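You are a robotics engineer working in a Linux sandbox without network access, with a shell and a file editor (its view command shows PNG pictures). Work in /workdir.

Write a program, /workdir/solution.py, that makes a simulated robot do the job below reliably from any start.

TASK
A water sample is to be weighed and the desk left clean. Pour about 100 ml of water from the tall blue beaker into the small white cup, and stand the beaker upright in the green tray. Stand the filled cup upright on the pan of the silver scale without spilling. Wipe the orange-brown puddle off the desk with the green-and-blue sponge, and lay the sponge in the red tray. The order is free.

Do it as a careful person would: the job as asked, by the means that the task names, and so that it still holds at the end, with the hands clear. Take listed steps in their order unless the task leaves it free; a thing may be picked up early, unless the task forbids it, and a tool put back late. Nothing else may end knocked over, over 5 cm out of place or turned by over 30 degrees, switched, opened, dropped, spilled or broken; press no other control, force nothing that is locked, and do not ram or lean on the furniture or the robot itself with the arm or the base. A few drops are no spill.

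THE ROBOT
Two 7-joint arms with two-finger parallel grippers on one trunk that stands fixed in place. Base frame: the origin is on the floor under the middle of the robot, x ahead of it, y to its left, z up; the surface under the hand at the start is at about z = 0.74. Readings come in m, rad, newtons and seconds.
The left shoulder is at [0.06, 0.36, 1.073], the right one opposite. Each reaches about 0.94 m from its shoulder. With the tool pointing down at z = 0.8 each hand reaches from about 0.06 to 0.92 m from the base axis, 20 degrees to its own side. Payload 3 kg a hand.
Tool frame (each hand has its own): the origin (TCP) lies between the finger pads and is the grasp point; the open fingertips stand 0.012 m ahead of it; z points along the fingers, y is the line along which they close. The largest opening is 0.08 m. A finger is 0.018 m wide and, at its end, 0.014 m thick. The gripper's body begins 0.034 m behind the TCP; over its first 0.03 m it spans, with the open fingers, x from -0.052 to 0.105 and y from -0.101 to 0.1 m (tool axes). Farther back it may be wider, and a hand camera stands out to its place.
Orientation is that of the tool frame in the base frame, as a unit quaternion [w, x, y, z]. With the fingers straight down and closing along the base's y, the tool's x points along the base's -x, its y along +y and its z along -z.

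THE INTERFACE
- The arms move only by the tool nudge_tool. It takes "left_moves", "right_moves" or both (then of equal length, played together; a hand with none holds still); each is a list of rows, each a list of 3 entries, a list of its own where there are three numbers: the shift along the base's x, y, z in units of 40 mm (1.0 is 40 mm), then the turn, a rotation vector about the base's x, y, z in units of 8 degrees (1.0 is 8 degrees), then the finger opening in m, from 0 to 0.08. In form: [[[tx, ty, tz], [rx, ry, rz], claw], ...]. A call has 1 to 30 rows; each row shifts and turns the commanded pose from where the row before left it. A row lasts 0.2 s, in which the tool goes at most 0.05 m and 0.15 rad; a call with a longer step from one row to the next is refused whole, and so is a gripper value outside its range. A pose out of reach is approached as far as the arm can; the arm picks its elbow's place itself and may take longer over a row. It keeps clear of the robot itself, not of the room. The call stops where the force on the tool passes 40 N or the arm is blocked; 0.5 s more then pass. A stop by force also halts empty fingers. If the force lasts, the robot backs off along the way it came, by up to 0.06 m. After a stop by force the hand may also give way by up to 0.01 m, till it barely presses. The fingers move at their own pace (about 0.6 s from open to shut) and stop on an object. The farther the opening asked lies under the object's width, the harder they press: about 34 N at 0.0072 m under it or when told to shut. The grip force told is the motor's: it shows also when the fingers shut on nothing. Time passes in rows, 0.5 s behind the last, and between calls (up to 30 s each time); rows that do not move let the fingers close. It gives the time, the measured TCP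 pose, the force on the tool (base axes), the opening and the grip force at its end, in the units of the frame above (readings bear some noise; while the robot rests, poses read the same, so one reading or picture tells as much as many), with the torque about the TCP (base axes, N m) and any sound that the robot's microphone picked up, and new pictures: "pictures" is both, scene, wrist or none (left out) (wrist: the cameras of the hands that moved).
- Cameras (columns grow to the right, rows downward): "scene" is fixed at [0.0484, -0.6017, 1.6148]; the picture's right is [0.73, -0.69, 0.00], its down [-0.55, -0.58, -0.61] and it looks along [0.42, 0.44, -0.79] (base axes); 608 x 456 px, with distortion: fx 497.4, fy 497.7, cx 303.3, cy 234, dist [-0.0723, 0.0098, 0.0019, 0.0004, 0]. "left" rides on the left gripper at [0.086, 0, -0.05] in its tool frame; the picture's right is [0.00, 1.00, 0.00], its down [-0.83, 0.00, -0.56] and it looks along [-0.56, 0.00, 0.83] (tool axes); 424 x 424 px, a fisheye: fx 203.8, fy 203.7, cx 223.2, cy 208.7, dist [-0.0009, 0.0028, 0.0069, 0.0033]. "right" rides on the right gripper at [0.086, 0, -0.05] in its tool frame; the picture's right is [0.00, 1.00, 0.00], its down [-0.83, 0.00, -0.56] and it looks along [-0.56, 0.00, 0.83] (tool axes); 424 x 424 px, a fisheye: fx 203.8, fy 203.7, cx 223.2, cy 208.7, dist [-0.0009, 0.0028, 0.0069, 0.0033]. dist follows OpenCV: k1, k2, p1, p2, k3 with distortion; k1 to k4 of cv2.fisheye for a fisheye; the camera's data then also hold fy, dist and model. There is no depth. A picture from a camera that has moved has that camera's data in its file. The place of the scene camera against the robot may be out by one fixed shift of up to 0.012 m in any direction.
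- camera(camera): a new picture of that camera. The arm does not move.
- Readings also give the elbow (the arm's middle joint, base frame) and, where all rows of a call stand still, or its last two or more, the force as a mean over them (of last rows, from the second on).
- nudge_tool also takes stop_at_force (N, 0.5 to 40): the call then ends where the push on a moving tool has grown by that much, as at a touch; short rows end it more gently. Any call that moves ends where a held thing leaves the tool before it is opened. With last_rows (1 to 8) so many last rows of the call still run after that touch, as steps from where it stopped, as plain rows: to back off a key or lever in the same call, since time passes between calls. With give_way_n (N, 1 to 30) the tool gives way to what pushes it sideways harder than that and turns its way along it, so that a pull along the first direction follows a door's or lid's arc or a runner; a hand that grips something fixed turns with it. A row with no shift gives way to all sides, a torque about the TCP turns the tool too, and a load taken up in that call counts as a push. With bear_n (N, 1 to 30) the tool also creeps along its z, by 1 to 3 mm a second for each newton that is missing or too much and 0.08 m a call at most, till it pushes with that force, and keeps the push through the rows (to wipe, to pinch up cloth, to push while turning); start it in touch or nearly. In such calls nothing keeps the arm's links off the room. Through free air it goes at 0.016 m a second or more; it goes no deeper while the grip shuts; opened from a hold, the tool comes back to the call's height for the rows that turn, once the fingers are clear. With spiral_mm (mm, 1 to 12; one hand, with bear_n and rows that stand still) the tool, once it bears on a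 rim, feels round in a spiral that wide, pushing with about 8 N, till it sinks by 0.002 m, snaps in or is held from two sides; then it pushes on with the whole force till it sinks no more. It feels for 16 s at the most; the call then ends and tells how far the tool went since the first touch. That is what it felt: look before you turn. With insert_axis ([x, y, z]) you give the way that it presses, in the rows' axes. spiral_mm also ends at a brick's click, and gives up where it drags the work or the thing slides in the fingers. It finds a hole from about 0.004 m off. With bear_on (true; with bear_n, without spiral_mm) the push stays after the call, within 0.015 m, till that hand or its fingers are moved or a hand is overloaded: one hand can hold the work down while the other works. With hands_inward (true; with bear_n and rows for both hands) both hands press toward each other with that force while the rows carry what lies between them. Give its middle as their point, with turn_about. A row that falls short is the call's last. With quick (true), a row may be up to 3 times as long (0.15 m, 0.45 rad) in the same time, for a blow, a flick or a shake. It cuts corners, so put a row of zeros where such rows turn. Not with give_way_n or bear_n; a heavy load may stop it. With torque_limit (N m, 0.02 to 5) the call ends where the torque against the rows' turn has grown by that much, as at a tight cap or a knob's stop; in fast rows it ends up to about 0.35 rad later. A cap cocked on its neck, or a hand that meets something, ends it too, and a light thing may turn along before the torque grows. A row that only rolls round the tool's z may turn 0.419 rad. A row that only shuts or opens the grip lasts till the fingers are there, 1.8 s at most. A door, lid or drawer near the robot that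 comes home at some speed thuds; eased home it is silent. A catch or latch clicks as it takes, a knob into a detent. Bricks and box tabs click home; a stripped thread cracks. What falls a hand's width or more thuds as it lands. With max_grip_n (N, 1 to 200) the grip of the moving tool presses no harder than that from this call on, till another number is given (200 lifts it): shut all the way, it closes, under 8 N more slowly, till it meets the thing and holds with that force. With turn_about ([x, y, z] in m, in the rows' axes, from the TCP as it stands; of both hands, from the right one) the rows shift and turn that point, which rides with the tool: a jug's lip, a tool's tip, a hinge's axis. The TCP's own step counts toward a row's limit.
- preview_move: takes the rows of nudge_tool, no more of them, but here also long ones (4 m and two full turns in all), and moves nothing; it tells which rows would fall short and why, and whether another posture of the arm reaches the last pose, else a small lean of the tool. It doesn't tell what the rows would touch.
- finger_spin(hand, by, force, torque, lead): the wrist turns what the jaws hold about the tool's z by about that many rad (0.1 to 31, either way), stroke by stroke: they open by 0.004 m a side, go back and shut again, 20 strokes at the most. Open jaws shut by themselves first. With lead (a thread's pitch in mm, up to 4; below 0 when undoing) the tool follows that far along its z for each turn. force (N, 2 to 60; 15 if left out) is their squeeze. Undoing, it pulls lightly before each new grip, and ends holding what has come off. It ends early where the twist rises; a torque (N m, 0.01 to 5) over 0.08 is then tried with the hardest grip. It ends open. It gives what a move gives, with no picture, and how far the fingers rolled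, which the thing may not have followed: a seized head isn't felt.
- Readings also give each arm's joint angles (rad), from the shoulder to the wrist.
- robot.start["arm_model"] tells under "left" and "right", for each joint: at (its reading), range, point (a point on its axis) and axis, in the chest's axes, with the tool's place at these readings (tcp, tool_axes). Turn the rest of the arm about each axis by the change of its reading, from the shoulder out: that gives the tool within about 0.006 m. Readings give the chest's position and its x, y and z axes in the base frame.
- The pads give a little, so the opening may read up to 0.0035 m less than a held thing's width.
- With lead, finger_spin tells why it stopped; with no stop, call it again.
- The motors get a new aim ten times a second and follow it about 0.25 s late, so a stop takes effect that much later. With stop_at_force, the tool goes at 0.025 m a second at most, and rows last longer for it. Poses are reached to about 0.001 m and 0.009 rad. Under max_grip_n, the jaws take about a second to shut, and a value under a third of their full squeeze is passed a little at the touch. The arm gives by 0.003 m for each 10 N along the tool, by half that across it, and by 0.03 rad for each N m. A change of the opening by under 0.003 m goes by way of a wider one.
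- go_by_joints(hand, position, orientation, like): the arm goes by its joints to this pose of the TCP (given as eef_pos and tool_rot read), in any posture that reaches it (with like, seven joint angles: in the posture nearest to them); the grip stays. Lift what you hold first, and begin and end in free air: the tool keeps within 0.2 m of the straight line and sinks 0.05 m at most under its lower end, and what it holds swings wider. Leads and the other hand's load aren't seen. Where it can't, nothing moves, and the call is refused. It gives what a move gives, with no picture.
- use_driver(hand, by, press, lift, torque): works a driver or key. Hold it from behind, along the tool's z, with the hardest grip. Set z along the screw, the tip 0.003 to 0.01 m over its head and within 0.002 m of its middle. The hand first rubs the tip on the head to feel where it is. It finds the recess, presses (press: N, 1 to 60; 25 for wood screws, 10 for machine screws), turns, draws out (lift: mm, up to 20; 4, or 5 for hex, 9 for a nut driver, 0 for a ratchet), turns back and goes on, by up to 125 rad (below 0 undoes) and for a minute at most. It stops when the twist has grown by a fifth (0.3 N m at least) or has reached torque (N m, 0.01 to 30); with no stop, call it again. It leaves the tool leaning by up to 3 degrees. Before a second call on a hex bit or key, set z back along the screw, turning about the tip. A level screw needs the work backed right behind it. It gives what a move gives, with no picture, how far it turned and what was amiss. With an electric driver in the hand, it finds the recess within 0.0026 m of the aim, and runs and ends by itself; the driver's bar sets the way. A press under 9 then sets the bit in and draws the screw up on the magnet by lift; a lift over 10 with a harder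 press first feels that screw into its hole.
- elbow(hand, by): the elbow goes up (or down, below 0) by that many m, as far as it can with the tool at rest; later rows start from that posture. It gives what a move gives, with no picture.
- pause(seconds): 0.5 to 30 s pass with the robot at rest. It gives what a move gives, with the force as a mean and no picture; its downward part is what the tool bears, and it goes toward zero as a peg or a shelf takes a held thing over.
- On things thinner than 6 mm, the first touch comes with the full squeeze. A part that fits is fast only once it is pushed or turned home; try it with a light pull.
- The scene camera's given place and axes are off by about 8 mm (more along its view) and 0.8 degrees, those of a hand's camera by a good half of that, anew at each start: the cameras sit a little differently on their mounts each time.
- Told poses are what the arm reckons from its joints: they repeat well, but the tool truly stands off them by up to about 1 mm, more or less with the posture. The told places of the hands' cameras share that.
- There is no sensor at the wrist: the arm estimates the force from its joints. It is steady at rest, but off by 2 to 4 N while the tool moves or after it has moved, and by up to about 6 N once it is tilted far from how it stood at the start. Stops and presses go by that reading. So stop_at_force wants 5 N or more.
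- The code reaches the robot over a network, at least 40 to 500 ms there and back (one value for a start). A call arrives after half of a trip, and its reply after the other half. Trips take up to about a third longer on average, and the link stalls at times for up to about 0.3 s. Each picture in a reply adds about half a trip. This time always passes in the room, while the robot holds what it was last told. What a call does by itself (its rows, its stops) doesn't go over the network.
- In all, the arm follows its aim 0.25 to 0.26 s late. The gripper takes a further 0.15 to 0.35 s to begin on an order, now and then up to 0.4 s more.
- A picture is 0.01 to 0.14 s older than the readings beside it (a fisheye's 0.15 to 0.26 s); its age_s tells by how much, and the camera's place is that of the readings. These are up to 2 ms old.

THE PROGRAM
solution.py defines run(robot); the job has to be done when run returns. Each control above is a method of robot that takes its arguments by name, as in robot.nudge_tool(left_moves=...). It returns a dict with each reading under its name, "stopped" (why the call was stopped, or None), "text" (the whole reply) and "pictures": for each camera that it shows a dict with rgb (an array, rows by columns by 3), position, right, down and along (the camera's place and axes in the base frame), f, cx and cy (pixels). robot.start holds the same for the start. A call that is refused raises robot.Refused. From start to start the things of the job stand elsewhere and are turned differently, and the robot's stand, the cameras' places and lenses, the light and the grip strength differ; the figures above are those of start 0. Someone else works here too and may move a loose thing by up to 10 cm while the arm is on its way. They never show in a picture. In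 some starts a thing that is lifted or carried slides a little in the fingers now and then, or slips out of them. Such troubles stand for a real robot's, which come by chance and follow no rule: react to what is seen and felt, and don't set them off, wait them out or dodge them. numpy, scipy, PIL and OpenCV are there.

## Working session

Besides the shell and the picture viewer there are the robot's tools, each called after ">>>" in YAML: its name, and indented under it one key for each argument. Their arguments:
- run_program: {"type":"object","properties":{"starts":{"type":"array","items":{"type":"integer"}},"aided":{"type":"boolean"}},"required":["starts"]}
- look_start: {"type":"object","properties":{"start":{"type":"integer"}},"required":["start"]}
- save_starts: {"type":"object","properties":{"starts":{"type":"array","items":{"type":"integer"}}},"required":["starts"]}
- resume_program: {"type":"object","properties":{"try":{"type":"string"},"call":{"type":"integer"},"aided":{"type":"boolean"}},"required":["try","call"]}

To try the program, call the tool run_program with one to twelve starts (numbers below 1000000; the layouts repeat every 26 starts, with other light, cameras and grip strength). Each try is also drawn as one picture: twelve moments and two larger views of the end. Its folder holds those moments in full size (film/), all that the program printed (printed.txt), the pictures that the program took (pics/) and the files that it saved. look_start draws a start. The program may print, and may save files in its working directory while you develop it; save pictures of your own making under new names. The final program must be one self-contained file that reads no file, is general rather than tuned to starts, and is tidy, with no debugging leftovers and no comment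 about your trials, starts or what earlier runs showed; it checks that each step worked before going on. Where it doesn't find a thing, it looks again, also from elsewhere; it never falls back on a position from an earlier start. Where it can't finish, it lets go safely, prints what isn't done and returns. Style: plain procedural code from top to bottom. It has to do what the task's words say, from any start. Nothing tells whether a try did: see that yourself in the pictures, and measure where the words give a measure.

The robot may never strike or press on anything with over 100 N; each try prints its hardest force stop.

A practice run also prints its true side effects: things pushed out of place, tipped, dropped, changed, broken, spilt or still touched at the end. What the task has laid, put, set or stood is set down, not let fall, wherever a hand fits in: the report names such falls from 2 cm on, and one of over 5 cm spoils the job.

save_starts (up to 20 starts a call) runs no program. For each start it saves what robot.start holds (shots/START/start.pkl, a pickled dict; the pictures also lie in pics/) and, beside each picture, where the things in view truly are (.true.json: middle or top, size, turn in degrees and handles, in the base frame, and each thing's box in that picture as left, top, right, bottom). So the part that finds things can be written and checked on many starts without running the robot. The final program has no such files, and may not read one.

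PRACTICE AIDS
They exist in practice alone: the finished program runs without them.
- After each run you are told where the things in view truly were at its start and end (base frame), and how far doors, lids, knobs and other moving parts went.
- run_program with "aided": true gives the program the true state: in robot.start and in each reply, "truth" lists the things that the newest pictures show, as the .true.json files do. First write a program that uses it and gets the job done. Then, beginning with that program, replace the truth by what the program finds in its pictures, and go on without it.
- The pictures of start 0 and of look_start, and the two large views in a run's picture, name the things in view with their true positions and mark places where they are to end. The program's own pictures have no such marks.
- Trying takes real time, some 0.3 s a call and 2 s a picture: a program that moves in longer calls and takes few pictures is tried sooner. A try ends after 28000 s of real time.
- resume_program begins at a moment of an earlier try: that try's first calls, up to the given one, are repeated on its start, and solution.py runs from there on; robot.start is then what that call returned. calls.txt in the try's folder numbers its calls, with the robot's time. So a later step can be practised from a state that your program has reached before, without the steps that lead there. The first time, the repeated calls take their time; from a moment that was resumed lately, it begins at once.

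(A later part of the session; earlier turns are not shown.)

```bash
cd /workdir; cat src/p5_steps.py; cat dev/hook.py; cat dev/ed.py; cat dev/scales.py
```

```text
def free_spots(job, name):
    """Points of the bare desk with room around them for a thing."""
    spots = np.mgrid[0.36:0.66:0.04, -0.42:0.42:0.04].reshape(2, -1).T
    room = [np.linalg.norm(spots - cell, axis=1) for cells in job.puddles for cell in cells[::5]]
    return [np.array([*spot, DESK]) for spot in spots[np.min([room_at(job.places, spots, name), *room], 0) > 0.07]]


def put_on_desk(job, hand, spots):
    """Stand the load on the bare desk, at a near one of the spots."""
    here = pose_of(job, hand)
    options = []
    for spot in sorted(spots, key=lambda spot: np.linalg.norm(spot[:2] - here[:2]))[:12]:
        for yaw in yaws_at(hand, spot)[::2]:
            pose = standing_pose(hand, spot, yaw)
            options.append(option(job, hand, [pose + UP * CARRY_LIFT, pose],
                                  10 * np.linalg.norm(spot[:2] - here[:2])))
    set_down(job, hand, travel(job, hand, options, 'a free spot')[-1])


# ---------------------------------------------------------------- pouring

def pour_poses(hand, cup, yaw, tilts):
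    """Poses that tip the beaker toward the camera's side by tilts (degrees), its lip over the cup."""
    lip = hand.foot + [-SHAPES['beaker'][0][1][-1][1], 0, height_of('beaker')]
    poses = []
    for tilt in tilts:
        short, over = [np.interp(tilt, LIP_PATH[:, 0], LIP_PATH[:, i]) for i in (1, 2)]
        aim = [cup[0], cup[1], cup[-1] + height_of('cup')] + about_z(yaw) @ [short, 0, over]
        position = aim - rotation_of([0, 0, 0, yaw, tilt * DEG]) @ DOWN @ lip
        poses.append([*position, yaw, hand.upright + tilt * DEG])
    return np.array(poses)


def pour_options(job, hand, cup):
    options = []
    for yaw in yaws_at(hand, cup, 5):
        keys = pour_poses(hand, cup, yaw, [0, 20, 40, 60, 75, MOST_TILT - 2])
        sideways = np.cos(twist_of(hand, keys[0]) - hand.sign * 45 * DEG) ** 2
        options.append(option(job, hand, keys, 2 * sideways, target='cup'))
    return options


def ease_of_pouring(job, cup):
    loaded = holding(job.right, 'beaker', GRASP_LEANS['beaker'][0] * DEG)
    return min(cost for cost, _ in pour_options(job, loaded, cup))


def make_room_to_pour(job):
    """Move the cup with the left hand if the right one cannot well pour into it where it stands."""
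    if ease_of_pouring(job, job.places['cup']) < 6 and not job.cup_missed:
        return
    pick_up(job, job.left, 'cup')
    spots = sorted(free_spots(job, 'cup'), key=lambda spot: np.linalg.norm(spot[:2] - [0.5, -0.03]))
    put_on_desk(job, job.left, [spot for spot in spots[:20] if ease_of_pouring(job, spot) < 5][:4])
    if not observe(job, job.left, 'cup'):
        search(job, job.left, 'cup')
    park(job, job.left)


def beaker_ml(job, hand):
    """The water in the upright beaker, by the newest picture of the hand that holds it."""
    pose = pose_of(job, hand)
    return water_ml(hand.own_view, 'beaker', pose[:3] + about_z(pose[3]) @ hand.foot)


def poured_ml(job, hand, view, default):
    """The sample by the level in the cup, unless the beaker has lost much more than that."""
    in_cup, left = water_ml(view, 'cup', job.places['cup'][[0, 1, 3]]), beaker_ml(job, hand)
    lost = default if left is None else min(job.full_ml, FULL_ML) - left
    return max(lost, default) if in_cup is None else max(in_cup, lost - 15)


def bring_to_cup(job, hand):
    """Bring the upright beaker next to the cup; return the yaw for pouring and a view of the cup."""
    job.cup_missed = True
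    keys, view = arrive(job, hand, 'cup', lambda: pour_options(job, hand, job.places['cup']), 0.012)
    job.cup_missed = False
    return keys[0, 3], view


def tip(job, hand, yaw, tilt):
    """Tip the beaker that far and back, in one go so that it does not dribble; tell whether it was done."""
    expected = job.places['cup']
    move(job, hand, *pour_poses(hand, expected, yaw, [0, 20, 30, 36]))
    seen = observe(job, hand, 'cup')
    if not seen or np.linalg.norm((job.places['cup'] - expected)[:2]) > 0.008 or has_slid(job, hand):
        move(job, hand, *pour_poses(hand, expected, yaw, [30, 20, 0]))
        return False
    tilts = [*np.arange(tilt, 37, -3)[::-1], *np.arange(tilt - 7.5, 34, -7.5), 30]
    job.tipped, job.drip = True, expected[:2] + about_z(yaw)[:2, 0] * 0.08
    play(job, hand, pour_poses(hand, job.places['cup'], yaw, tilts))
    move(job, hand, *pour_poses(hand, job.places['cup'], yaw, [20, 0]))
    return True


def pour_sample(job):
    """Pour, measure, and top up if the sample is short."""
    hand = job.right
    need(job, 'beaker', 'cup')
    make_room_to_pour(job)
    pick_up(job, hand, 'beaker')
    look(job, hand)
    job.full_ml = job.full_ml or beaker_ml(job, hand) or FULL_ML
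    tilt = POUR_TILT - max(job.full_ml - 1.08 * FULL_ML, 0) / ML_PER_DEGREE
    went_all_the_way = False
    for _ in range(5):
        yaw, view = bring_to_cup(job, hand)
        sample_ml = poured_ml(job, hand, view, SAMPLE_ML * went_all_the_way) if job.tipped else 0
        if sample_ml > 0.9 * SAMPLE_ML:
            job.poured = True
            return
        if went_all_the_way:
            tilt = min(tilt + (SAMPLE_ML - sample_ml) / ML_PER_DEGREE - 1, MOST_TILT)
        went_all_the_way = tip(job, hand, yaw, tilt)
    raise Trouble('the cup has not got its sample')


# ---------------------------------------------------------------- wiping

def strokes_over(job, hand, cells, yaw, margin):
    """Strokes over a wet patch and back, lane by lane, that keep a margin from things; and the share they miss."""
    across, along = own_axes(cells, (0, 0, yaw))
    spread = max(np.ptp(across) / 2 + margin - 0.045, 0)
    lanes = (across.min() + across.max()) / 2 + np.linspace(-spread, spread, 1 + int(np.ceil(spread / 0.035)))
    line = np.arange(along.min() - 0.04, along.max() + 0.044, 0.005)
    strokes, missed = [], np.ones(len(cells), bool)
    for lane in lanes:
        poses = np.array([standing_pose(hand, about_z(yaw) @ [lane, y, DESK], yaw) for y in line])
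        free = np.flatnonzero((clearance(job, hand, poses) > margin) & (poses[:, 0] > 0.31))
        if len(free) > 5:
            strokes += list(poses[free[[-1, 0, -1] if len(strokes) % 2 else [0, -1, 0]]])
            missed &= (np.abs(across - lane) > 0.042) | (along < line[free[0]] - 0.02) | (along > line[free[-1]] + 0.02)
    return strokes, missed.mean()


def wipe_options(job, hand, cells):
    options = []
    for yaw in yaws_at(hand, cells.mean(0)):
        for margin, price in ((0.02, 0), (0.007, 3)):
            strokes, missed = strokes_over(job, hand, cells, yaw, margin)
            if missed < 0.5:
                on_the_way = cost_of(job, hand, between(strokes, 0.03, 1)).max()
                options.append(option(job, hand, [strokes[0] + UP * CARRY_LIFT, *strokes],
                                      price + on_the_way + 300 * missed))
    return options


def wipe(job, hand, cells):
    _, first, *strokes = travel(job, hand, wipe_options(job, hand, cells), 'the wet place')
    touch_down(job, hand, first)
    for end in strokes:
        move(job, hand, end + UP * (pose_of(job, hand) - end), step=0.012, tolerance=0.025, bear_n=6)
    move(job, hand, strokes[-1] + UP * CARRY_LIFT, step=0.012)


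def wet_patches(job, hand, spot, channel, distance, allowed=True):
    """Look at the desk around a spot for what is left of the puddle, or for drops of water."""
    rise(job, hand)
    travel(job, hand, viewpoints(job, hand, spot, distance), 'look at the desk')
    view = look(job, hand)
    return patches([view], channel, cells_near(spot, 0.12) & bare_desk(view, job.places) & allowed, 4)


def wipe_desk(job):
    """Wipe up the puddle, and any drops from pouring with it."""
    hand = job.left
    need(job, 'sponge')
    if job.spill is None:
        raise Trouble('the puddle has not been found')
    drops = []
    if job.drip is not None:
        drops = wet_patches(job, hand, job.drip, 'drops', 0.25, room_at(job.places, GRID) > 0.03)[:3]
    pick_up(job, hand, 'sponge')
    for _ in range(4):
        for cells in job.puddles:
            wipe(job, hand, cells)
        job.puddles = wet_patches(job, hand, job.spill, 'orange', 0.12)
        if not job.puddles:
            break
    else:
        raise Trouble('some of the puddle is still there')
    for cells in drops:
        if ranked(wipe_options(job, hand, cells)):
            wipe(job, hand, cells)
    job.drip = None


# ---------------------------------------------------------------- the job

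def stow(job, hand, name):
    need(job, name, GOALS[name])
    if not hand.load:
        pick_up(job, hand, name)
    view = put_away(job, hand)
    if name == 'cup':
        job.weighed_ml = water_ml(view, 'cup', job.places['cup'][[0, 1, 3]])
    park(job, hand)


def steps_of(job):
    """Each step by its words: whether it is done, the action that does it and that action's arguments."""
    return {
        'pour the sample': (job.poured, pour_sample),
        'stand the beaker in the green tray': (at_goal(job, 'beaker'), stow, job.right, 'beaker'),
        'stand the cup on the scale': (at_goal(job, 'cup'), stow, job.left, 'cup'),
        'wipe up the puddle': (job.spill is not None and not job.puddles, wipe_desk),
        'lay the sponge in the red tray': (at_goal(job, 'sponge'), stow, job.left, 'sponge'),
    }


def stand_down(job, hand):
    """Turn the load upright and stand it on the desk."""
    pose = pose_of(job, hand)
    move(job, hand, [*pose[:2], pose[2] + 0.005 + 0.06 * abs(pose[4] - hand.upright), pose[3], hand.upright])
    put_on_desk(job, hand, free_spots(job, hand.load))


def clear_hands(job):
    """Stand down whatever is still held, and take both hands out of the way."""
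    for hand in (job.left, job.right):
        if hand.load and holds(job, hand, hand.load):
            attempt(job, f'stand the {hand.load} down', stand_down, hand)
        attempt(job, f'open the {hand.side} hand', let_go, hand)
        attempt(job, f'take the {hand.side} hand away', park, hand)


def draw_back(job, hand):
    """Bring a hand from where it starts to its resting place, by way of the desk's near edge."""
    pose = pose_of(job, hand)
    move(job, hand, [min(pose[0], 0.4), *pose[1:]])
    park(job, hand)


def attempt(job, words, action, *arguments):
    """Do something and tell whether it worked; if not, say why."""
    try:
        action(job, *arguments)
        return True
    except (Trouble, job.robot.Refused) as trouble:
        print(f'Trying to {words}: {trouble}')
        return False


def new_hand(side, sign):
    return SimpleNamespace(side=side, sign=sign, shoulder=np.array([0.06, sign * 0.36, 1.073]),
                           opening=OPEN, yaw=0.0, lens=None,
                           load=None, upright=0.0, foot=None, first_width=None, own_view=None)


def run(robot):
    job = SimpleNamespace(robot=robot, reply=robot.start, left=new_hand('left', 1), right=new_hand('right', -1),
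                          places={}, puddles=[], spill=None, drip=None,
                          full_ml=None, cup_missed=False, tipped=False, poured=False, weighed_ml=None)
    for hand in (job.left, job.right):
        attempt(job, f'draw the {hand.side} hand back', draw_back, hand)
    tries = dict.fromkeys(steps_of(job), 6)
    for _ in range(18):
        if not attempt(job, 'look over the desk', survey):
            clear_hands(job)
        if all(done or not tries[words] for words, (done, *_) in steps_of(job).items()):
            break
        for words in tries:
            done, *action = steps_of(job)[words]
            if not done and tries[words]:
                tries[words] -= 1
                if not attempt(job, words, *action):
                    break
        clear_hands(job)
    undone = [words for words, (done, *_) in steps_of(job).items() if not done]
    if job.poured and job.weighed_ml is not None and job.weighed_ml < 0.7 * SAMPLE_ML:
        undone.append(f'keep the sample in the cup (about {job.weighed_ml:.0f} ml are left)')
    print('Not done: ' + '; '.join(undone) if undone else 'Done.')


# ---- development hooks
import pickle, traceback, time
_N={'blue beaker':'beaker','small white cup':'cup','green pass tray':'green tray','red rework tray':'red tray','kitchen scale':'scale','sponge':'sponge','small monitor':'monitor'}
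_n=[0]; _job=[None]; _last=[None,0]
def log(*a):
    with open('log.txt','a') as f: _print(*a,file=f)
_print=print
def print(*a): log('!!',*a); _print(*a)
def _where(): return '>'.join(f.name for f in traceback.extract_stack()[:-2] if f.name not in('<lambda>','run','_snap','look','_obs','_w','attempt','play','nudge') and 'solution' in f.filename)
_snapshot=snapshot
def _snap(job,hand):
    _job[0]=job; out=_snapshot(job,hand); _n[0]+=1
    d=dict(pic=out[0],position=out[1],axes=out[2],side=hand.side,width=job.reply[hand.side+'_gripper_width'],load=hand.load,upright=hand.upright,foot=hand.foot,lens=hand.lens,truth=job.reply.get('truth'),where=_where(),places=dict(job.places),t=job.reply['t'],pose=pose_of(job,hand))
    pickle.dump(d,open(f'v{_n[0]:03d}.pkl','wb')); return out
snapshot=_snap
_observe=observe
def _obs(job,hand,target):
    old=dict(job.places); v=_observe(job,hand,target); T={_N.get(t['name']):t for t in job.reply.get('truth') or []}
    e=np.round((job.places[target][:2]-T[target]['centre'][:2])*1000,1) if target in T else ''
    log(f"  t{job.reply['t']:.0f} v{_n[0]} {_where()} {target}",'SEEN' if v else 'NOT SEEN','err',e,'pose',np.round(pose_of(job,hand)/[1,1,1,DEG,DEG],3).tolist(),'moved',{k:np.round((job.places[k]-old[k])[:2]*1000).tolist() for k in old if np.linalg.norm((job.places[k]-old[k])[:2])>.006})
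    return v
observe=_obs
_nudge=nudge
def nudge(job,hand,rows,**k):
    try: return _nudge(job,hand,rows,**k)
    finally:
        r=job.reply; h=hand.side
        t=[t for t in r.get('truth') or [] if _N.get(t['name'])==hand.load] if hand.load else []
        if t:
            p,a=frame_of(job,hand); o=(np.array(t[0]['centre'])-p)@a*1000
            if _last[0]!=hand.load or np.linalg.norm(o-_last[1])>(8 if hand.load=='sponge' else 4):
                log(f"  t{r['t']:.0f} {'HOLD' if _last[0]!=hand.load else 'SLID'} {hand.load} {_where()}",np.round(o,1),'tilt',t[0].get('tilt'),'top',round((t[0].get('top_z',0)-t[0]['centre'][2])*1000),'lean',round((pose_of(job,hand)[4]-hand.upright)/DEG),'w',r[h+'_gripper_width']); _last[:]=hand.load,o
        elif not hand.load: _last[0]=None
        if r['stopped'] or 'bear_n' in k or r.get('heard'): log(f"  t{r['t']:.0f} {_where()} {k} stop={str(r['stopped'])[:30]} z={r[h+'_eef_pos'][2]} F={r[h+'_force']} w={r[h+'_gripper_width']} {r.get('heard') or ''}")
_reachable=reachable
def reachable(job,hand,keys):
    ok=_reachable(job,hand,keys)
    if not ok: log('  unreachable',_where(),np.round(np.array(keys)[[0,-1]]/[1,1,1,DEG,DEG],2).tolist())
    return ok
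_survey=survey
def survey(job):
    old=dict(job.places); s=_survey(job); log(f"  t{job.reply['t']:.0f} survey missing",[k for k in LOOKS if job.places.get(k) is old.get(k)],{k:np.round(v[:2],3).tolist() for k,v in job.places.items()},'puddle',[len(c) for c in job.puddles],job.spill); return s
_wet=wet_patches
def wet_patches(job,hand,spot,ch,*a):
    p=_wet(job,hand,spot,ch,*a); log(f"  t{job.reply['t']:.0f} v{_n[0]} wet {ch}",[(len(c),np.round(c.mean(0),3).tolist()) for c in p]); return p
_sb=seat_vessel
def seat_vessel(hand,position,axes):
    _sb(hand,position,axes); t=[t for t in _job[0].reply.get('truth') or [] if _N.get(t['name'])==hand.load]
    mid=(hand.foot+[0,0,height_of(hand.load)/2])@rotation_of([0,0,0,0,hand.upright])
    log(f"    inhand v{_n[0]}",np.round(hand.foot*1000,1),'err',t and np.round((position+axes@mid-t[0]['centre'])*1000,1))
_wm=water_ml
def water_ml(view,name,foot):
    ml=_wm(view,name,foot); log(f'    ML v{_n[0]}',name,ml and round(ml)); return ml
_tip=tip
def tip(job,hand,yaw,tilt):
    log('    TIP',round(yaw/DEG),round(tilt,1)); return _tip(job,hand,yaw,tilt)
_hs=has_slid
def has_slid(job,hand):
    if hand.load in INSIDES: log(f"    dw {hand.load} {(job.reply[hand.side+'_gripper_width']-hand.first_width)*1000:.1f} lift {(pose_of(job,hand)[2]+hand.foot[2]-DESK)*1000:.0f}",np.round(pose_of(job,hand)[:2],2))
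    return _hs(job,hand)
def sub(f,*pairs):
    f='/workdir/src/'+f; s=open(f).read()
    for a,b in zip(pairs[::2],pairs[1::2]):
        assert s.count(a)==1,(s.count(a),a); s=s.replace(a,b)
    open(f,'w').write(s)
def fn(f,name,new):
    """replace a whole top-level function"""
    import re
    f='/workdir/src/'+f; s=open(f).read(); a=s.index('def '+name+'('); m=re.search(r'\n\n\n(?=\S)|\n\n\n\Z|\Z',s[a:]); b=a+m.start()
    s=s[:a]+new.strip('\n')+s[b:] if new else s[:a]+s[b+3:]
    open(f,'w').write(s if s.endswith('\n') else s+'\n')
# usage: scales.py run-prefix...  -> dev/v.png with the scale's display after the cup was set down
from vt import *
ims=[];lab=[]
for pre in sys.argv[1:]:
  for run in sorted(os.path.basename(r) for r in glob.glob(f'runs/{pre}*')):
    ks=[k for k in allv(run) if (lambda d:'put_away' in d['where'] and 'arrive' not in d['where'] and d['side']=='left' and not d['load'] and 'cup' in d['places'] and d['places']['cup'][3]>.75 and np.linalg.norm(d['pose'][:2]-d['places']['cup'][:2])<.05)(pickle.load(open(f'runs/{run}/v{k:03d}.pkl','rb')))]
    if not ks: continue
    v,d=lv(run,ks[-1]); sc=d['places']['scale']
    g=np.mgrid[-0.062:-0.108:-0.0004,0.045:-0.045:-0.0004].transpose(1,2,0)
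    pts=placed(np.dstack([g,np.full(g.shape[:2],.018)]).reshape(-1,3),sc).reshape(*g.shape[:2],3)
    im=sample(dict(v,raw=v['raw'].astype(np.float32)),pts,'raw')[0]; im=np.clip(im/np.percentile(im,90)*230,0,255).astype(np.uint8)[:,:,::-1]
    ims.append(np.ascontiguousarray(im)); lab.append(run.split('start')[1])
mont(ims,6,'dev/v.png',lab); print('ok')
```

>>> run_program:
  starts: [87,72,90,91,92,93,94,95,96,97,98,99]
  aided: true

```text
start 87: the program ran to its end; ended at 290 s after 147 calls; force stops 0; side effects: none; picture: runs/042_start87/film.png
truly, at the start (base frame, m): blue beaker middle [0.491, -0.245, 0.8], turned -8.0 degrees; small white cup middle [0.49, -0.121, 0.779], turned -81.0 degrees; green pass tray middle [0.403, -0.407, 0.752], turned -159.0 degrees; kitchen scale pan top [0.568, 0.208, 0.758], turned -90.0 degrees; sponge middle [0.367, 0.127, 0.756]; red rework tray middle [0.776, 0.162, 0.752], turned 92.0 degrees; kitchen scale tare button middle [0.464, 0.153, 0.759], slid to -0.0 (shut 0.0, open 0.002); small monitor middle [0.659, -0.366, 0.932], turned 90.0 degrees; kitchen scale middle [0.55, 0.208, 0.749], turned -90.0 degrees
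truly, at the end (base frame, m): blue beaker middle [0.404, -0.406, 0.804], turned -14.0 degrees; small white cup middle [0.566, 0.209, 0.797], turned -79.0 degrees; green pass tray middle [0.403, -0.407, 0.752], turned -159.0 degrees; kitchen scale pan top [0.568, 0.208, 0.758], turned -90.0 degrees; sponge middle [0.777, 0.194, 0.76]; red rework tray middle [0.776, 0.162, 0.752], turned 92.0 degrees; small monitor middle [0.659, -0.366, 0.932], turned 90.0 degrees
truly, parts that move: kitchen scale tare button slides from 0 (shut) to 2 (open) mm: -0 at the start, -0 to -0 on the way, -0 at the end
Done.

start 72: the program ran to its end; ended at 411 s after 221 calls; force stops 0; side effects: none; picture: runs/042_start72/film.png
truly, at the start (base frame, m): blue beaker middle [0.688, -0.143, 0.8], turned 113.0 degrees; small white cup middle [0.469, -0.104, 0.779], turned -100.0 degrees; green pass tray middle [0.459, -0.42, 0.752], turned 113.0 degrees; kitchen scale pan top [0.755, 0.22, 0.758], turned -90.0 degrees; sponge middle [0.452, 0.136, 0.756]; red rework tray middle [0.77, 0.005, 0.752], turned -3.0 degrees; kitchen scale tare button middle [0.651, 0.165, 0.759], slid to -0.0 (shut 0.0, open 0.002); kitchen scale middle [0.737, 0.22, 0.749], turned -90.0 degrees; small monitor middle [0.846, -0.354, 0.932], turned 90.0 degrees
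truly, at the end (base frame, m): blue beaker middle [0.46, -0.422, 0.804], turned 130.0 degrees; small white cup middle [0.754, 0.22, 0.797], turned -107.0 degrees; green pass tray middle [0.459, -0.42, 0.752], turned 113.0 degrees; kitchen scale pan top [0.755, 0.22, 0.758], turned -90.0 degrees; sponge middle [0.74, 0.007, 0.76]; red rework tray middle [0.77, 0.005, 0.752], turned -4.0 degrees
truly, parts that move: kitchen scale tare button slides from 0 (shut) to 2 (open) mm: -0 at the start, -0 to -0 on the way, -0 at the end
Trying to pour the sample: the beaker slid in the right hand
Done.

start 90: the program ran to its end; ended at 280 s after 148 calls; force stops 0; side effects: none; picture: runs/042_start90/film.png
truly, at the start (base frame, m): blue beaker middle [0.663, -0.148, 0.8], turned -168.0 degrees; small white cup middle [0.55, 0.177, 0.779], turned 166.0 degrees; green pass tray middle [0.387, -0.455, 0.752], turned 125.0 degrees; kitchen scale pan top [0.759, 0.22, 0.758], turned -90.0 degrees; sponge middle [0.398, 0.237, 0.756]; red rework tray middle [0.841, -0.01, 0.752], turned 90.0 degrees; kitchen scale tare button middle [0.655, 0.165, 0.759], slid to -0.0 (shut 0.0, open 0.002); kitchen scale middle [0.741, 0.22, 0.749], turned -90.0 degrees; small monitor middle [0.85, -0.354, 0.932], turned 90.0 degrees
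truly, at the end (base frame, m): blue beaker middle [0.386, -0.455, 0.804], turned -153.0 degrees; small white cup middle [0.759, 0.219, 0.797], turned 161.0 degrees; green pass tray middle [0.387, -0.455, 0.752], turned 125.0 degrees; kitchen scale pan top [0.759, 0.22, 0.758], turned -90.0 degrees; sponge middle [0.84, 0.021, 0.76]; red rework tray middle [0.841, -0.01, 0.752], turned 90.0 degrees
truly, parts that move: kitchen scale tare button slides from 0 (shut) to 2 (open) mm: -0 at the start, -0 to -0 on the way, -0 at the end
Done.

start 91: the program ran to its end; ended at 240 s after 148 calls; force stops 0; side effects: none; picture: runs/042_start91/film.png
truly, at the start (base frame, m): blue beaker middle [0.358, -0.088, 0.8], turned -91.0 degrees; small white cup middle [0.58, 0.091, 0.779], turned 100.0 degrees; green pass tray middle [0.463, -0.455, 0.752], turned -106.0 degrees; kitchen scale pan top [0.673, 0.27, 0.758], turned -90.0 degrees; sponge middle [0.422, 0.36, 0.756]; red rework tray middle [0.755, 0.04, 0.752], turned 90.0 degrees; kitchen scale tare button middle [0.569, 0.215, 0.759], slid to -0.0 (shut 0.0, open 0.002); kitchen scale middle [0.655, 0.27, 0.749], turned -90.0 degrees; small monitor middle [0.764, -0.304, 0.932], turned 90.0 degrees
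truly, at the end (base frame, m): blue beaker middle [0.463, -0.454, 0.804], turned 4.0 degrees; small white cup middle [0.671, 0.269, 0.797], turned 104.0 degrees; green pass tray middle [0.463, -0.455, 0.752], turned -106.0 degrees; kitchen scale pan top [0.673, 0.27, 0.758], turned -90.0 degrees; sponge middle [0.756, 0.07, 0.76]; red rework tray middle [0.755, 0.04, 0.752], turned 90.0 degrees
truly, parts that move: kitchen scale tare button slides from 0 (shut) to 2 (open) mm: -0 at the start, -0 to -0 on the way, -0 at the end
Done.

start 92: the program ran to its end; ended at 492 s after 317 calls; force stops 0; side effects: none; picture: runs/042_start92/film.png
truly, at the start (base frame, m): blue beaker middle [0.582, -0.311, 0.8], turned -106.0 degrees; small white cup middle [0.484, -0.043, 0.779], turned -165.0 degrees; green pass tray middle [0.357, -0.378, 0.752], turned -19.0 degrees; kitchen scale pan top [0.685, 0.22, 0.758], turned -90.0 degrees; sponge middle [0.426, 0.255, 0.756]; red rework tray middle [0.767, -0.01, 0.752], turned 90.0 degrees; kitchen scale tare button middle [0.581, 0.165, 0.759], slid to -0.0 (shut 0.0, open 0.002); kitchen scale middle [0.667, 0.22, 0.749], turned -90.0 degrees; small monitor middle [0.776, -0.354, 0.932], turned 90.0 degrees
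truly, at the end (base frame, m): blue beaker middle [0.357, -0.38, 0.804], turned 24.0 degrees; small white cup middle [0.682, 0.22, 0.797], turned -163.0 degrees; green pass tray middle [0.357, -0.378, 0.752], turned -19.0 degrees; kitchen scale pan top [0.685, 0.22, 0.758], turned -90.0 degrees; sponge middle [0.768, 0.021, 0.76]; red rework tray middle [0.767, -0.01, 0.752], turned 90.0 degrees
truly, parts that move: kitchen scale tare button slides from 0 (shut) to 2 (open) mm: -0 at the start, -0 to -0 on the way, -0 at the end
Trying to pour the sample: row 23 steps farther than a row can; nothing moved
Trying to pour the sample: the beaker slipped out of the right hand
Trying to stand the cup on the scale: the cup slid in the left hand
Done.

start 93: the program ran to its end; ended at 355 s after 191 calls; force stops 0; side effects: none; picture: runs/042_start93/film.png
truly, at the start (base frame, m): blue beaker middle [0.566, -0.192, 0.8], turned 90.0 degrees; small white cup middle [0.517, -0.063, 0.779], turned -131.0 degrees; green pass tray middle [0.514, -0.337, 0.752], turned 14.0 degrees; kitchen scale pan top [0.65, 0.22, 0.758], turned -90.0 degrees; sponge middle [0.414, 0.247, 0.756]; red rework tray middle [0.732, -0.01, 0.752], turned 90.0 degrees; small monitor middle [0.741, -0.354, 0.932], turned 90.0 degrees; kitchen scale middle [0.632, 0.22, 0.749], turned -90.0 degrees; kitchen scale tare button middle [0.546, 0.165, 0.759], slid to -0.0 (shut 0.0, open 0.002); guide rail middle [0.86, -0.149, 0.751], turned 98.0 degrees
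truly, at the end (base frame, m): blue beaker middle [0.515, -0.339, 0.804], turned 135.0 degrees; small white cup middle [0.65, 0.219, 0.797], turned -121.0 degrees; green pass tray middle [0.514, -0.337, 0.752], turned 14.0 degrees; kitchen scale pan top [0.65, 0.22, 0.758], turned -90.0 degrees; sponge middle [0.732, 0.022, 0.76]; red rework tray middle [0.732, -0.01, 0.752], turned 90.0 degrees; small monitor middle [0.741, -0.354, 0.932], turned 90.0 degrees
truly, parts that move: kitchen scale tare button slides from 0 (shut) to 2 (open) mm: -0 at the start, -0 to -0 on the way, -0 at the end
Trying to stand the cup on the scale: the cup slid in the left hand
Done.

start 94: the program ran to its end; ended at 241 s after 156 calls; force stops 0; side effects: none; picture: runs/042_start94/film.png
truly, at the start (base frame, m): blue beaker middle [0.621, -0.288, 0.8], turned -106.0 degrees; small white cup middle [0.573, -0.072, 0.779], turned -65.0 degrees; green pass tray middle [0.419, -0.276, 0.752], turned -30.0 degrees; kitchen scale pan top [0.731, 0.27, 0.758], turned -90.0 degrees; sponge middle [0.354, 0.195, 0.756]; red rework tray middle [0.813, 0.04, 0.752], turned 90.0 degrees; small monitor middle [0.822, -0.304, 0.932], turned 90.0 degrees; kitchen scale tare button middle [0.627, 0.215, 0.759], slid to -0.0 (shut 0.0, open 0.002); kitchen scale middle [0.713, 0.27, 0.749], turned -90.0 degrees
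truly, at the end (base frame, m): blue beaker middle [0.418, -0.276, 0.804], turned -69.0 degrees; small white cup middle [0.726, 0.269, 0.797], turned -62.0 degrees; green pass tray middle [0.419, -0.276, 0.752], turned -30.0 degrees; kitchen scale pan top [0.731, 0.27, 0.758], turned -90.0 degrees; sponge middle [0.812, 0.072, 0.76]; red rework tray middle [0.813, 0.04, 0.752], turned 90.0 degrees
truly, parts that move: kitchen scale tare button slides from 0 (shut) to 2 (open) mm: -0 at the start, -0 to -0 on the way, -0 at the end
Done.

start 95: the program ran to its end; ended at 253 s after 156 calls; force stops 0; side effects: none; picture: runs/042_start95/film.png
truly, at the start (base frame, m): blue beaker middle [0.523, 0.006, 0.8], turned 178.0 degrees; small white cup middle [0.497, 0.178, 0.779], turned 62.0 degrees; green pass tray middle [0.64, -0.301, 0.752], turned 81.0 degrees; kitchen scale pan top [0.738, 0.27, 0.758], turned -90.0 degrees; sponge middle [0.333, 0.386, 0.756]; red rework tray middle [0.82, 0.04, 0.752], turned 90.0 degrees; small monitor middle [0.83, -0.304, 0.932], turned 90.0 degrees; kitchen scale tare button middle [0.634, 0.215, 0.759], slid to -0.0 (shut 0.0, open 0.002); kitchen scale middle [0.72, 0.27, 0.749], turned -90.0 degrees
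truly, at the end (base frame, m): blue beaker middle [0.633, -0.341, 0.804], turned 111.0 degrees; small white cup middle [0.739, 0.27, 0.797], turned 63.0 degrees; green pass tray middle [0.64, -0.301, 0.752], turned 81.0 degrees; kitchen scale pan top [0.738, 0.27, 0.758], turned -90.0 degrees; sponge middle [0.818, 0.075, 0.76]; red rework tray middle [0.82, 0.04, 0.752], turned 90.0 degrees
truly, parts that move: kitchen scale tare button slides from 0 (shut) to 2 (open) mm: -0 at the start, -0 to -0 on the way, -0 at the end
Done.

start 96: the program ran to its end; ended at 241 s after 150 calls; force stops 0; side effects: none; picture: runs/042_start96/film.png
truly, at the start (base frame, m): blue beaker middle [0.65, -0.362, 0.8], turned -83.0 degrees; small white cup middle [0.511, -0.098, 0.779], turned 64.0 degrees; green pass tray middle [0.35, -0.216, 0.752], turned 94.0 degrees; kitchen scale pan top [0.696, 0.17, 0.758], turned -90.0 degrees; sponge middle [0.355, 0.238, 0.756]; red rework tray middle [0.778, -0.06, 0.752], turned 90.0 degrees; small monitor middle [0.787, -0.404, 0.932], turned 90.0 degrees; kitchen scale tare button middle [0.592, 0.115, 0.759], slid to -0.0 (shut 0.0, open 0.002); kitchen scale middle [0.678, 0.17, 0.749], turned -90.0 degrees
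truly, at the end (base frame, m): blue beaker middle [0.351, -0.216, 0.804], turned -117.0 degrees; small white cup middle [0.696, 0.171, 0.797], turned 63.0 degrees; green pass tray middle [0.35, -0.216, 0.752], turned 94.0 degrees; kitchen scale pan top [0.696, 0.17, 0.758], turned -90.0 degrees; sponge middle [0.776, -0.028, 0.76]; red rework tray middle [0.778, -0.06, 0.752], turned 90.0 degrees
truly, parts that move: kitchen scale tare button slides from 0 (shut) to 2 (open) mm: -0 at the start, -0 to -0 on the way, -0 at the end
Done.

start 97: the program ran to its end; ended at 373 s after 251 calls; force stops 0; side effects: none; picture: runs/042_start97/film.png
truly, at the start (base frame, m): blue beaker middle [0.551, -0.061, 0.8], turned -97.0 degrees; small white cup middle [0.608, 0.067, 0.779], turned 72.0 degrees; green pass tray middle [0.618, -0.412, 0.752], turned 122.0 degrees; kitchen scale pan top [0.738, 0.27, 0.758], turned -90.0 degrees; sponge middle [0.398, 0.21, 0.756]; red rework tray middle [0.783, 0.053, 0.752], turned -171.0 degrees; kitchen scale tare button middle [0.634, 0.215, 0.759], slid to -0.0 (shut 0.0, open 0.002); small monitor middle [0.829, -0.304, 0.932], turned 90.0 degrees; kitchen scale middle [0.72, 0.27, 0.749], turned -90.0 degrees
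truly, at the end (base frame, m): blue beaker middle [0.616, -0.411, 0.804], turned -179.0 degrees; small white cup middle [0.736, 0.271, 0.797], turned 81.0 degrees; green pass tray middle [0.618, -0.412, 0.752], turned 122.0 degrees; kitchen scale pan top [0.738, 0.27, 0.758], turned -90.0 degrees; sponge middle [0.752, 0.047, 0.76]; red rework tray middle [0.783, 0.053, 0.752], turned -171.0 degrees
truly, parts that move: kitchen scale tare button slides from 0 (shut) to 2 (open) mm: -0 at the start, -0 to -0 on the way, -0 at the end
Trying to pour the sample: row 23 steps farther than a row can; nothing moved
Trying to stand the cup on the scale: the cup slipped out of the left hand
Done.

start 98: the program ran to its end; ended at 257 s after 154 calls; force stops 0; side effects: none; picture: runs/042_start98/film.png
truly, at the start (base frame, m): blue beaker middle [0.688, -0.143, 0.8], turned 113.0 degrees; small white cup middle [0.469, -0.104, 0.779], turned -100.0 degrees; green pass tray middle [0.459, -0.42, 0.752], turned 113.0 degrees; kitchen scale pan top [0.755, 0.22, 0.758], turned -90.0 degrees; sponge middle [0.452, 0.136, 0.756]; red rework tray middle [0.77, 0.005, 0.752], turned -3.0 degrees; kitchen scale tare button middle [0.651, 0.165, 0.759], slid to -0.0 (shut 0.0, open 0.002); small monitor middle [0.846, -0.354, 0.932], turned 90.0 degrees; kitchen scale middle [0.737, 0.22, 0.749], turned -90.0 degrees
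truly, at the end (base frame, m): blue beaker middle [0.459, -0.417, 0.804], turned 101.0 degrees; small white cup middle [0.754, 0.219, 0.797], turned -93.0 degrees; green pass tray middle [0.459, -0.42, 0.752], turned 113.0 degrees; kitchen scale pan top [0.755, 0.22, 0.758], turned -90.0 degrees; sponge middle [0.738, 0.006, 0.76]; red rework tray middle [0.77, 0.005, 0.752], turned -3.0 degrees
truly, parts that move: kitchen scale tare button slides from 0 (shut) to 2 (open) mm: -0 at the start, -0 to -0 on the way, -0 at the end
Done.

start 99: the program ran to its end; ended at 269 s after 150 calls; force stops 0; side effects: none; picture: runs/042_start99/film.png
truly, at the start (base frame, m): blue beaker middle [0.607, -0.266, 0.8], turned 153.0 degrees; small white cup middle [0.515, -0.029, 0.779], turned 112.0 degrees; green pass tray middle [0.402, -0.383, 0.752], turned -79.0 degrees; kitchen scale pan top [0.677, 0.27, 0.758], turned -90.0 degrees; sponge middle [0.319, 0.278, 0.756]; red rework tray middle [0.759, 0.04, 0.752], turned 90.0 degrees; small monitor middle [0.768, -0.304, 0.932], turned 90.0 degrees; kitchen scale tare button middle [0.573, 0.215, 0.759], slid to -0.0 (shut 0.0, open 0.002); kitchen scale middle [0.659, 0.27, 0.749], turned -90.0 degrees
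truly, at the end (base frame, m): blue beaker middle [0.402, -0.383, 0.804], turned 109.0 degrees; small white cup middle [0.676, 0.269, 0.797], turned 114.0 degrees; green pass tray middle [0.402, -0.383, 0.752], turned -79.0 degrees; kitchen scale pan top [0.677, 0.27, 0.758], turned -90.0 degrees; sponge middle [0.758, 0.073, 0.76]; red rework tray middle [0.759, 0.04, 0.752], turned 90.0 degrees
truly, parts that move: kitchen scale tare button slides from 0 (shut) to 2 (open) mm: -0 at the start, -0 to -0 on the way, -0 at the end
Done.
```

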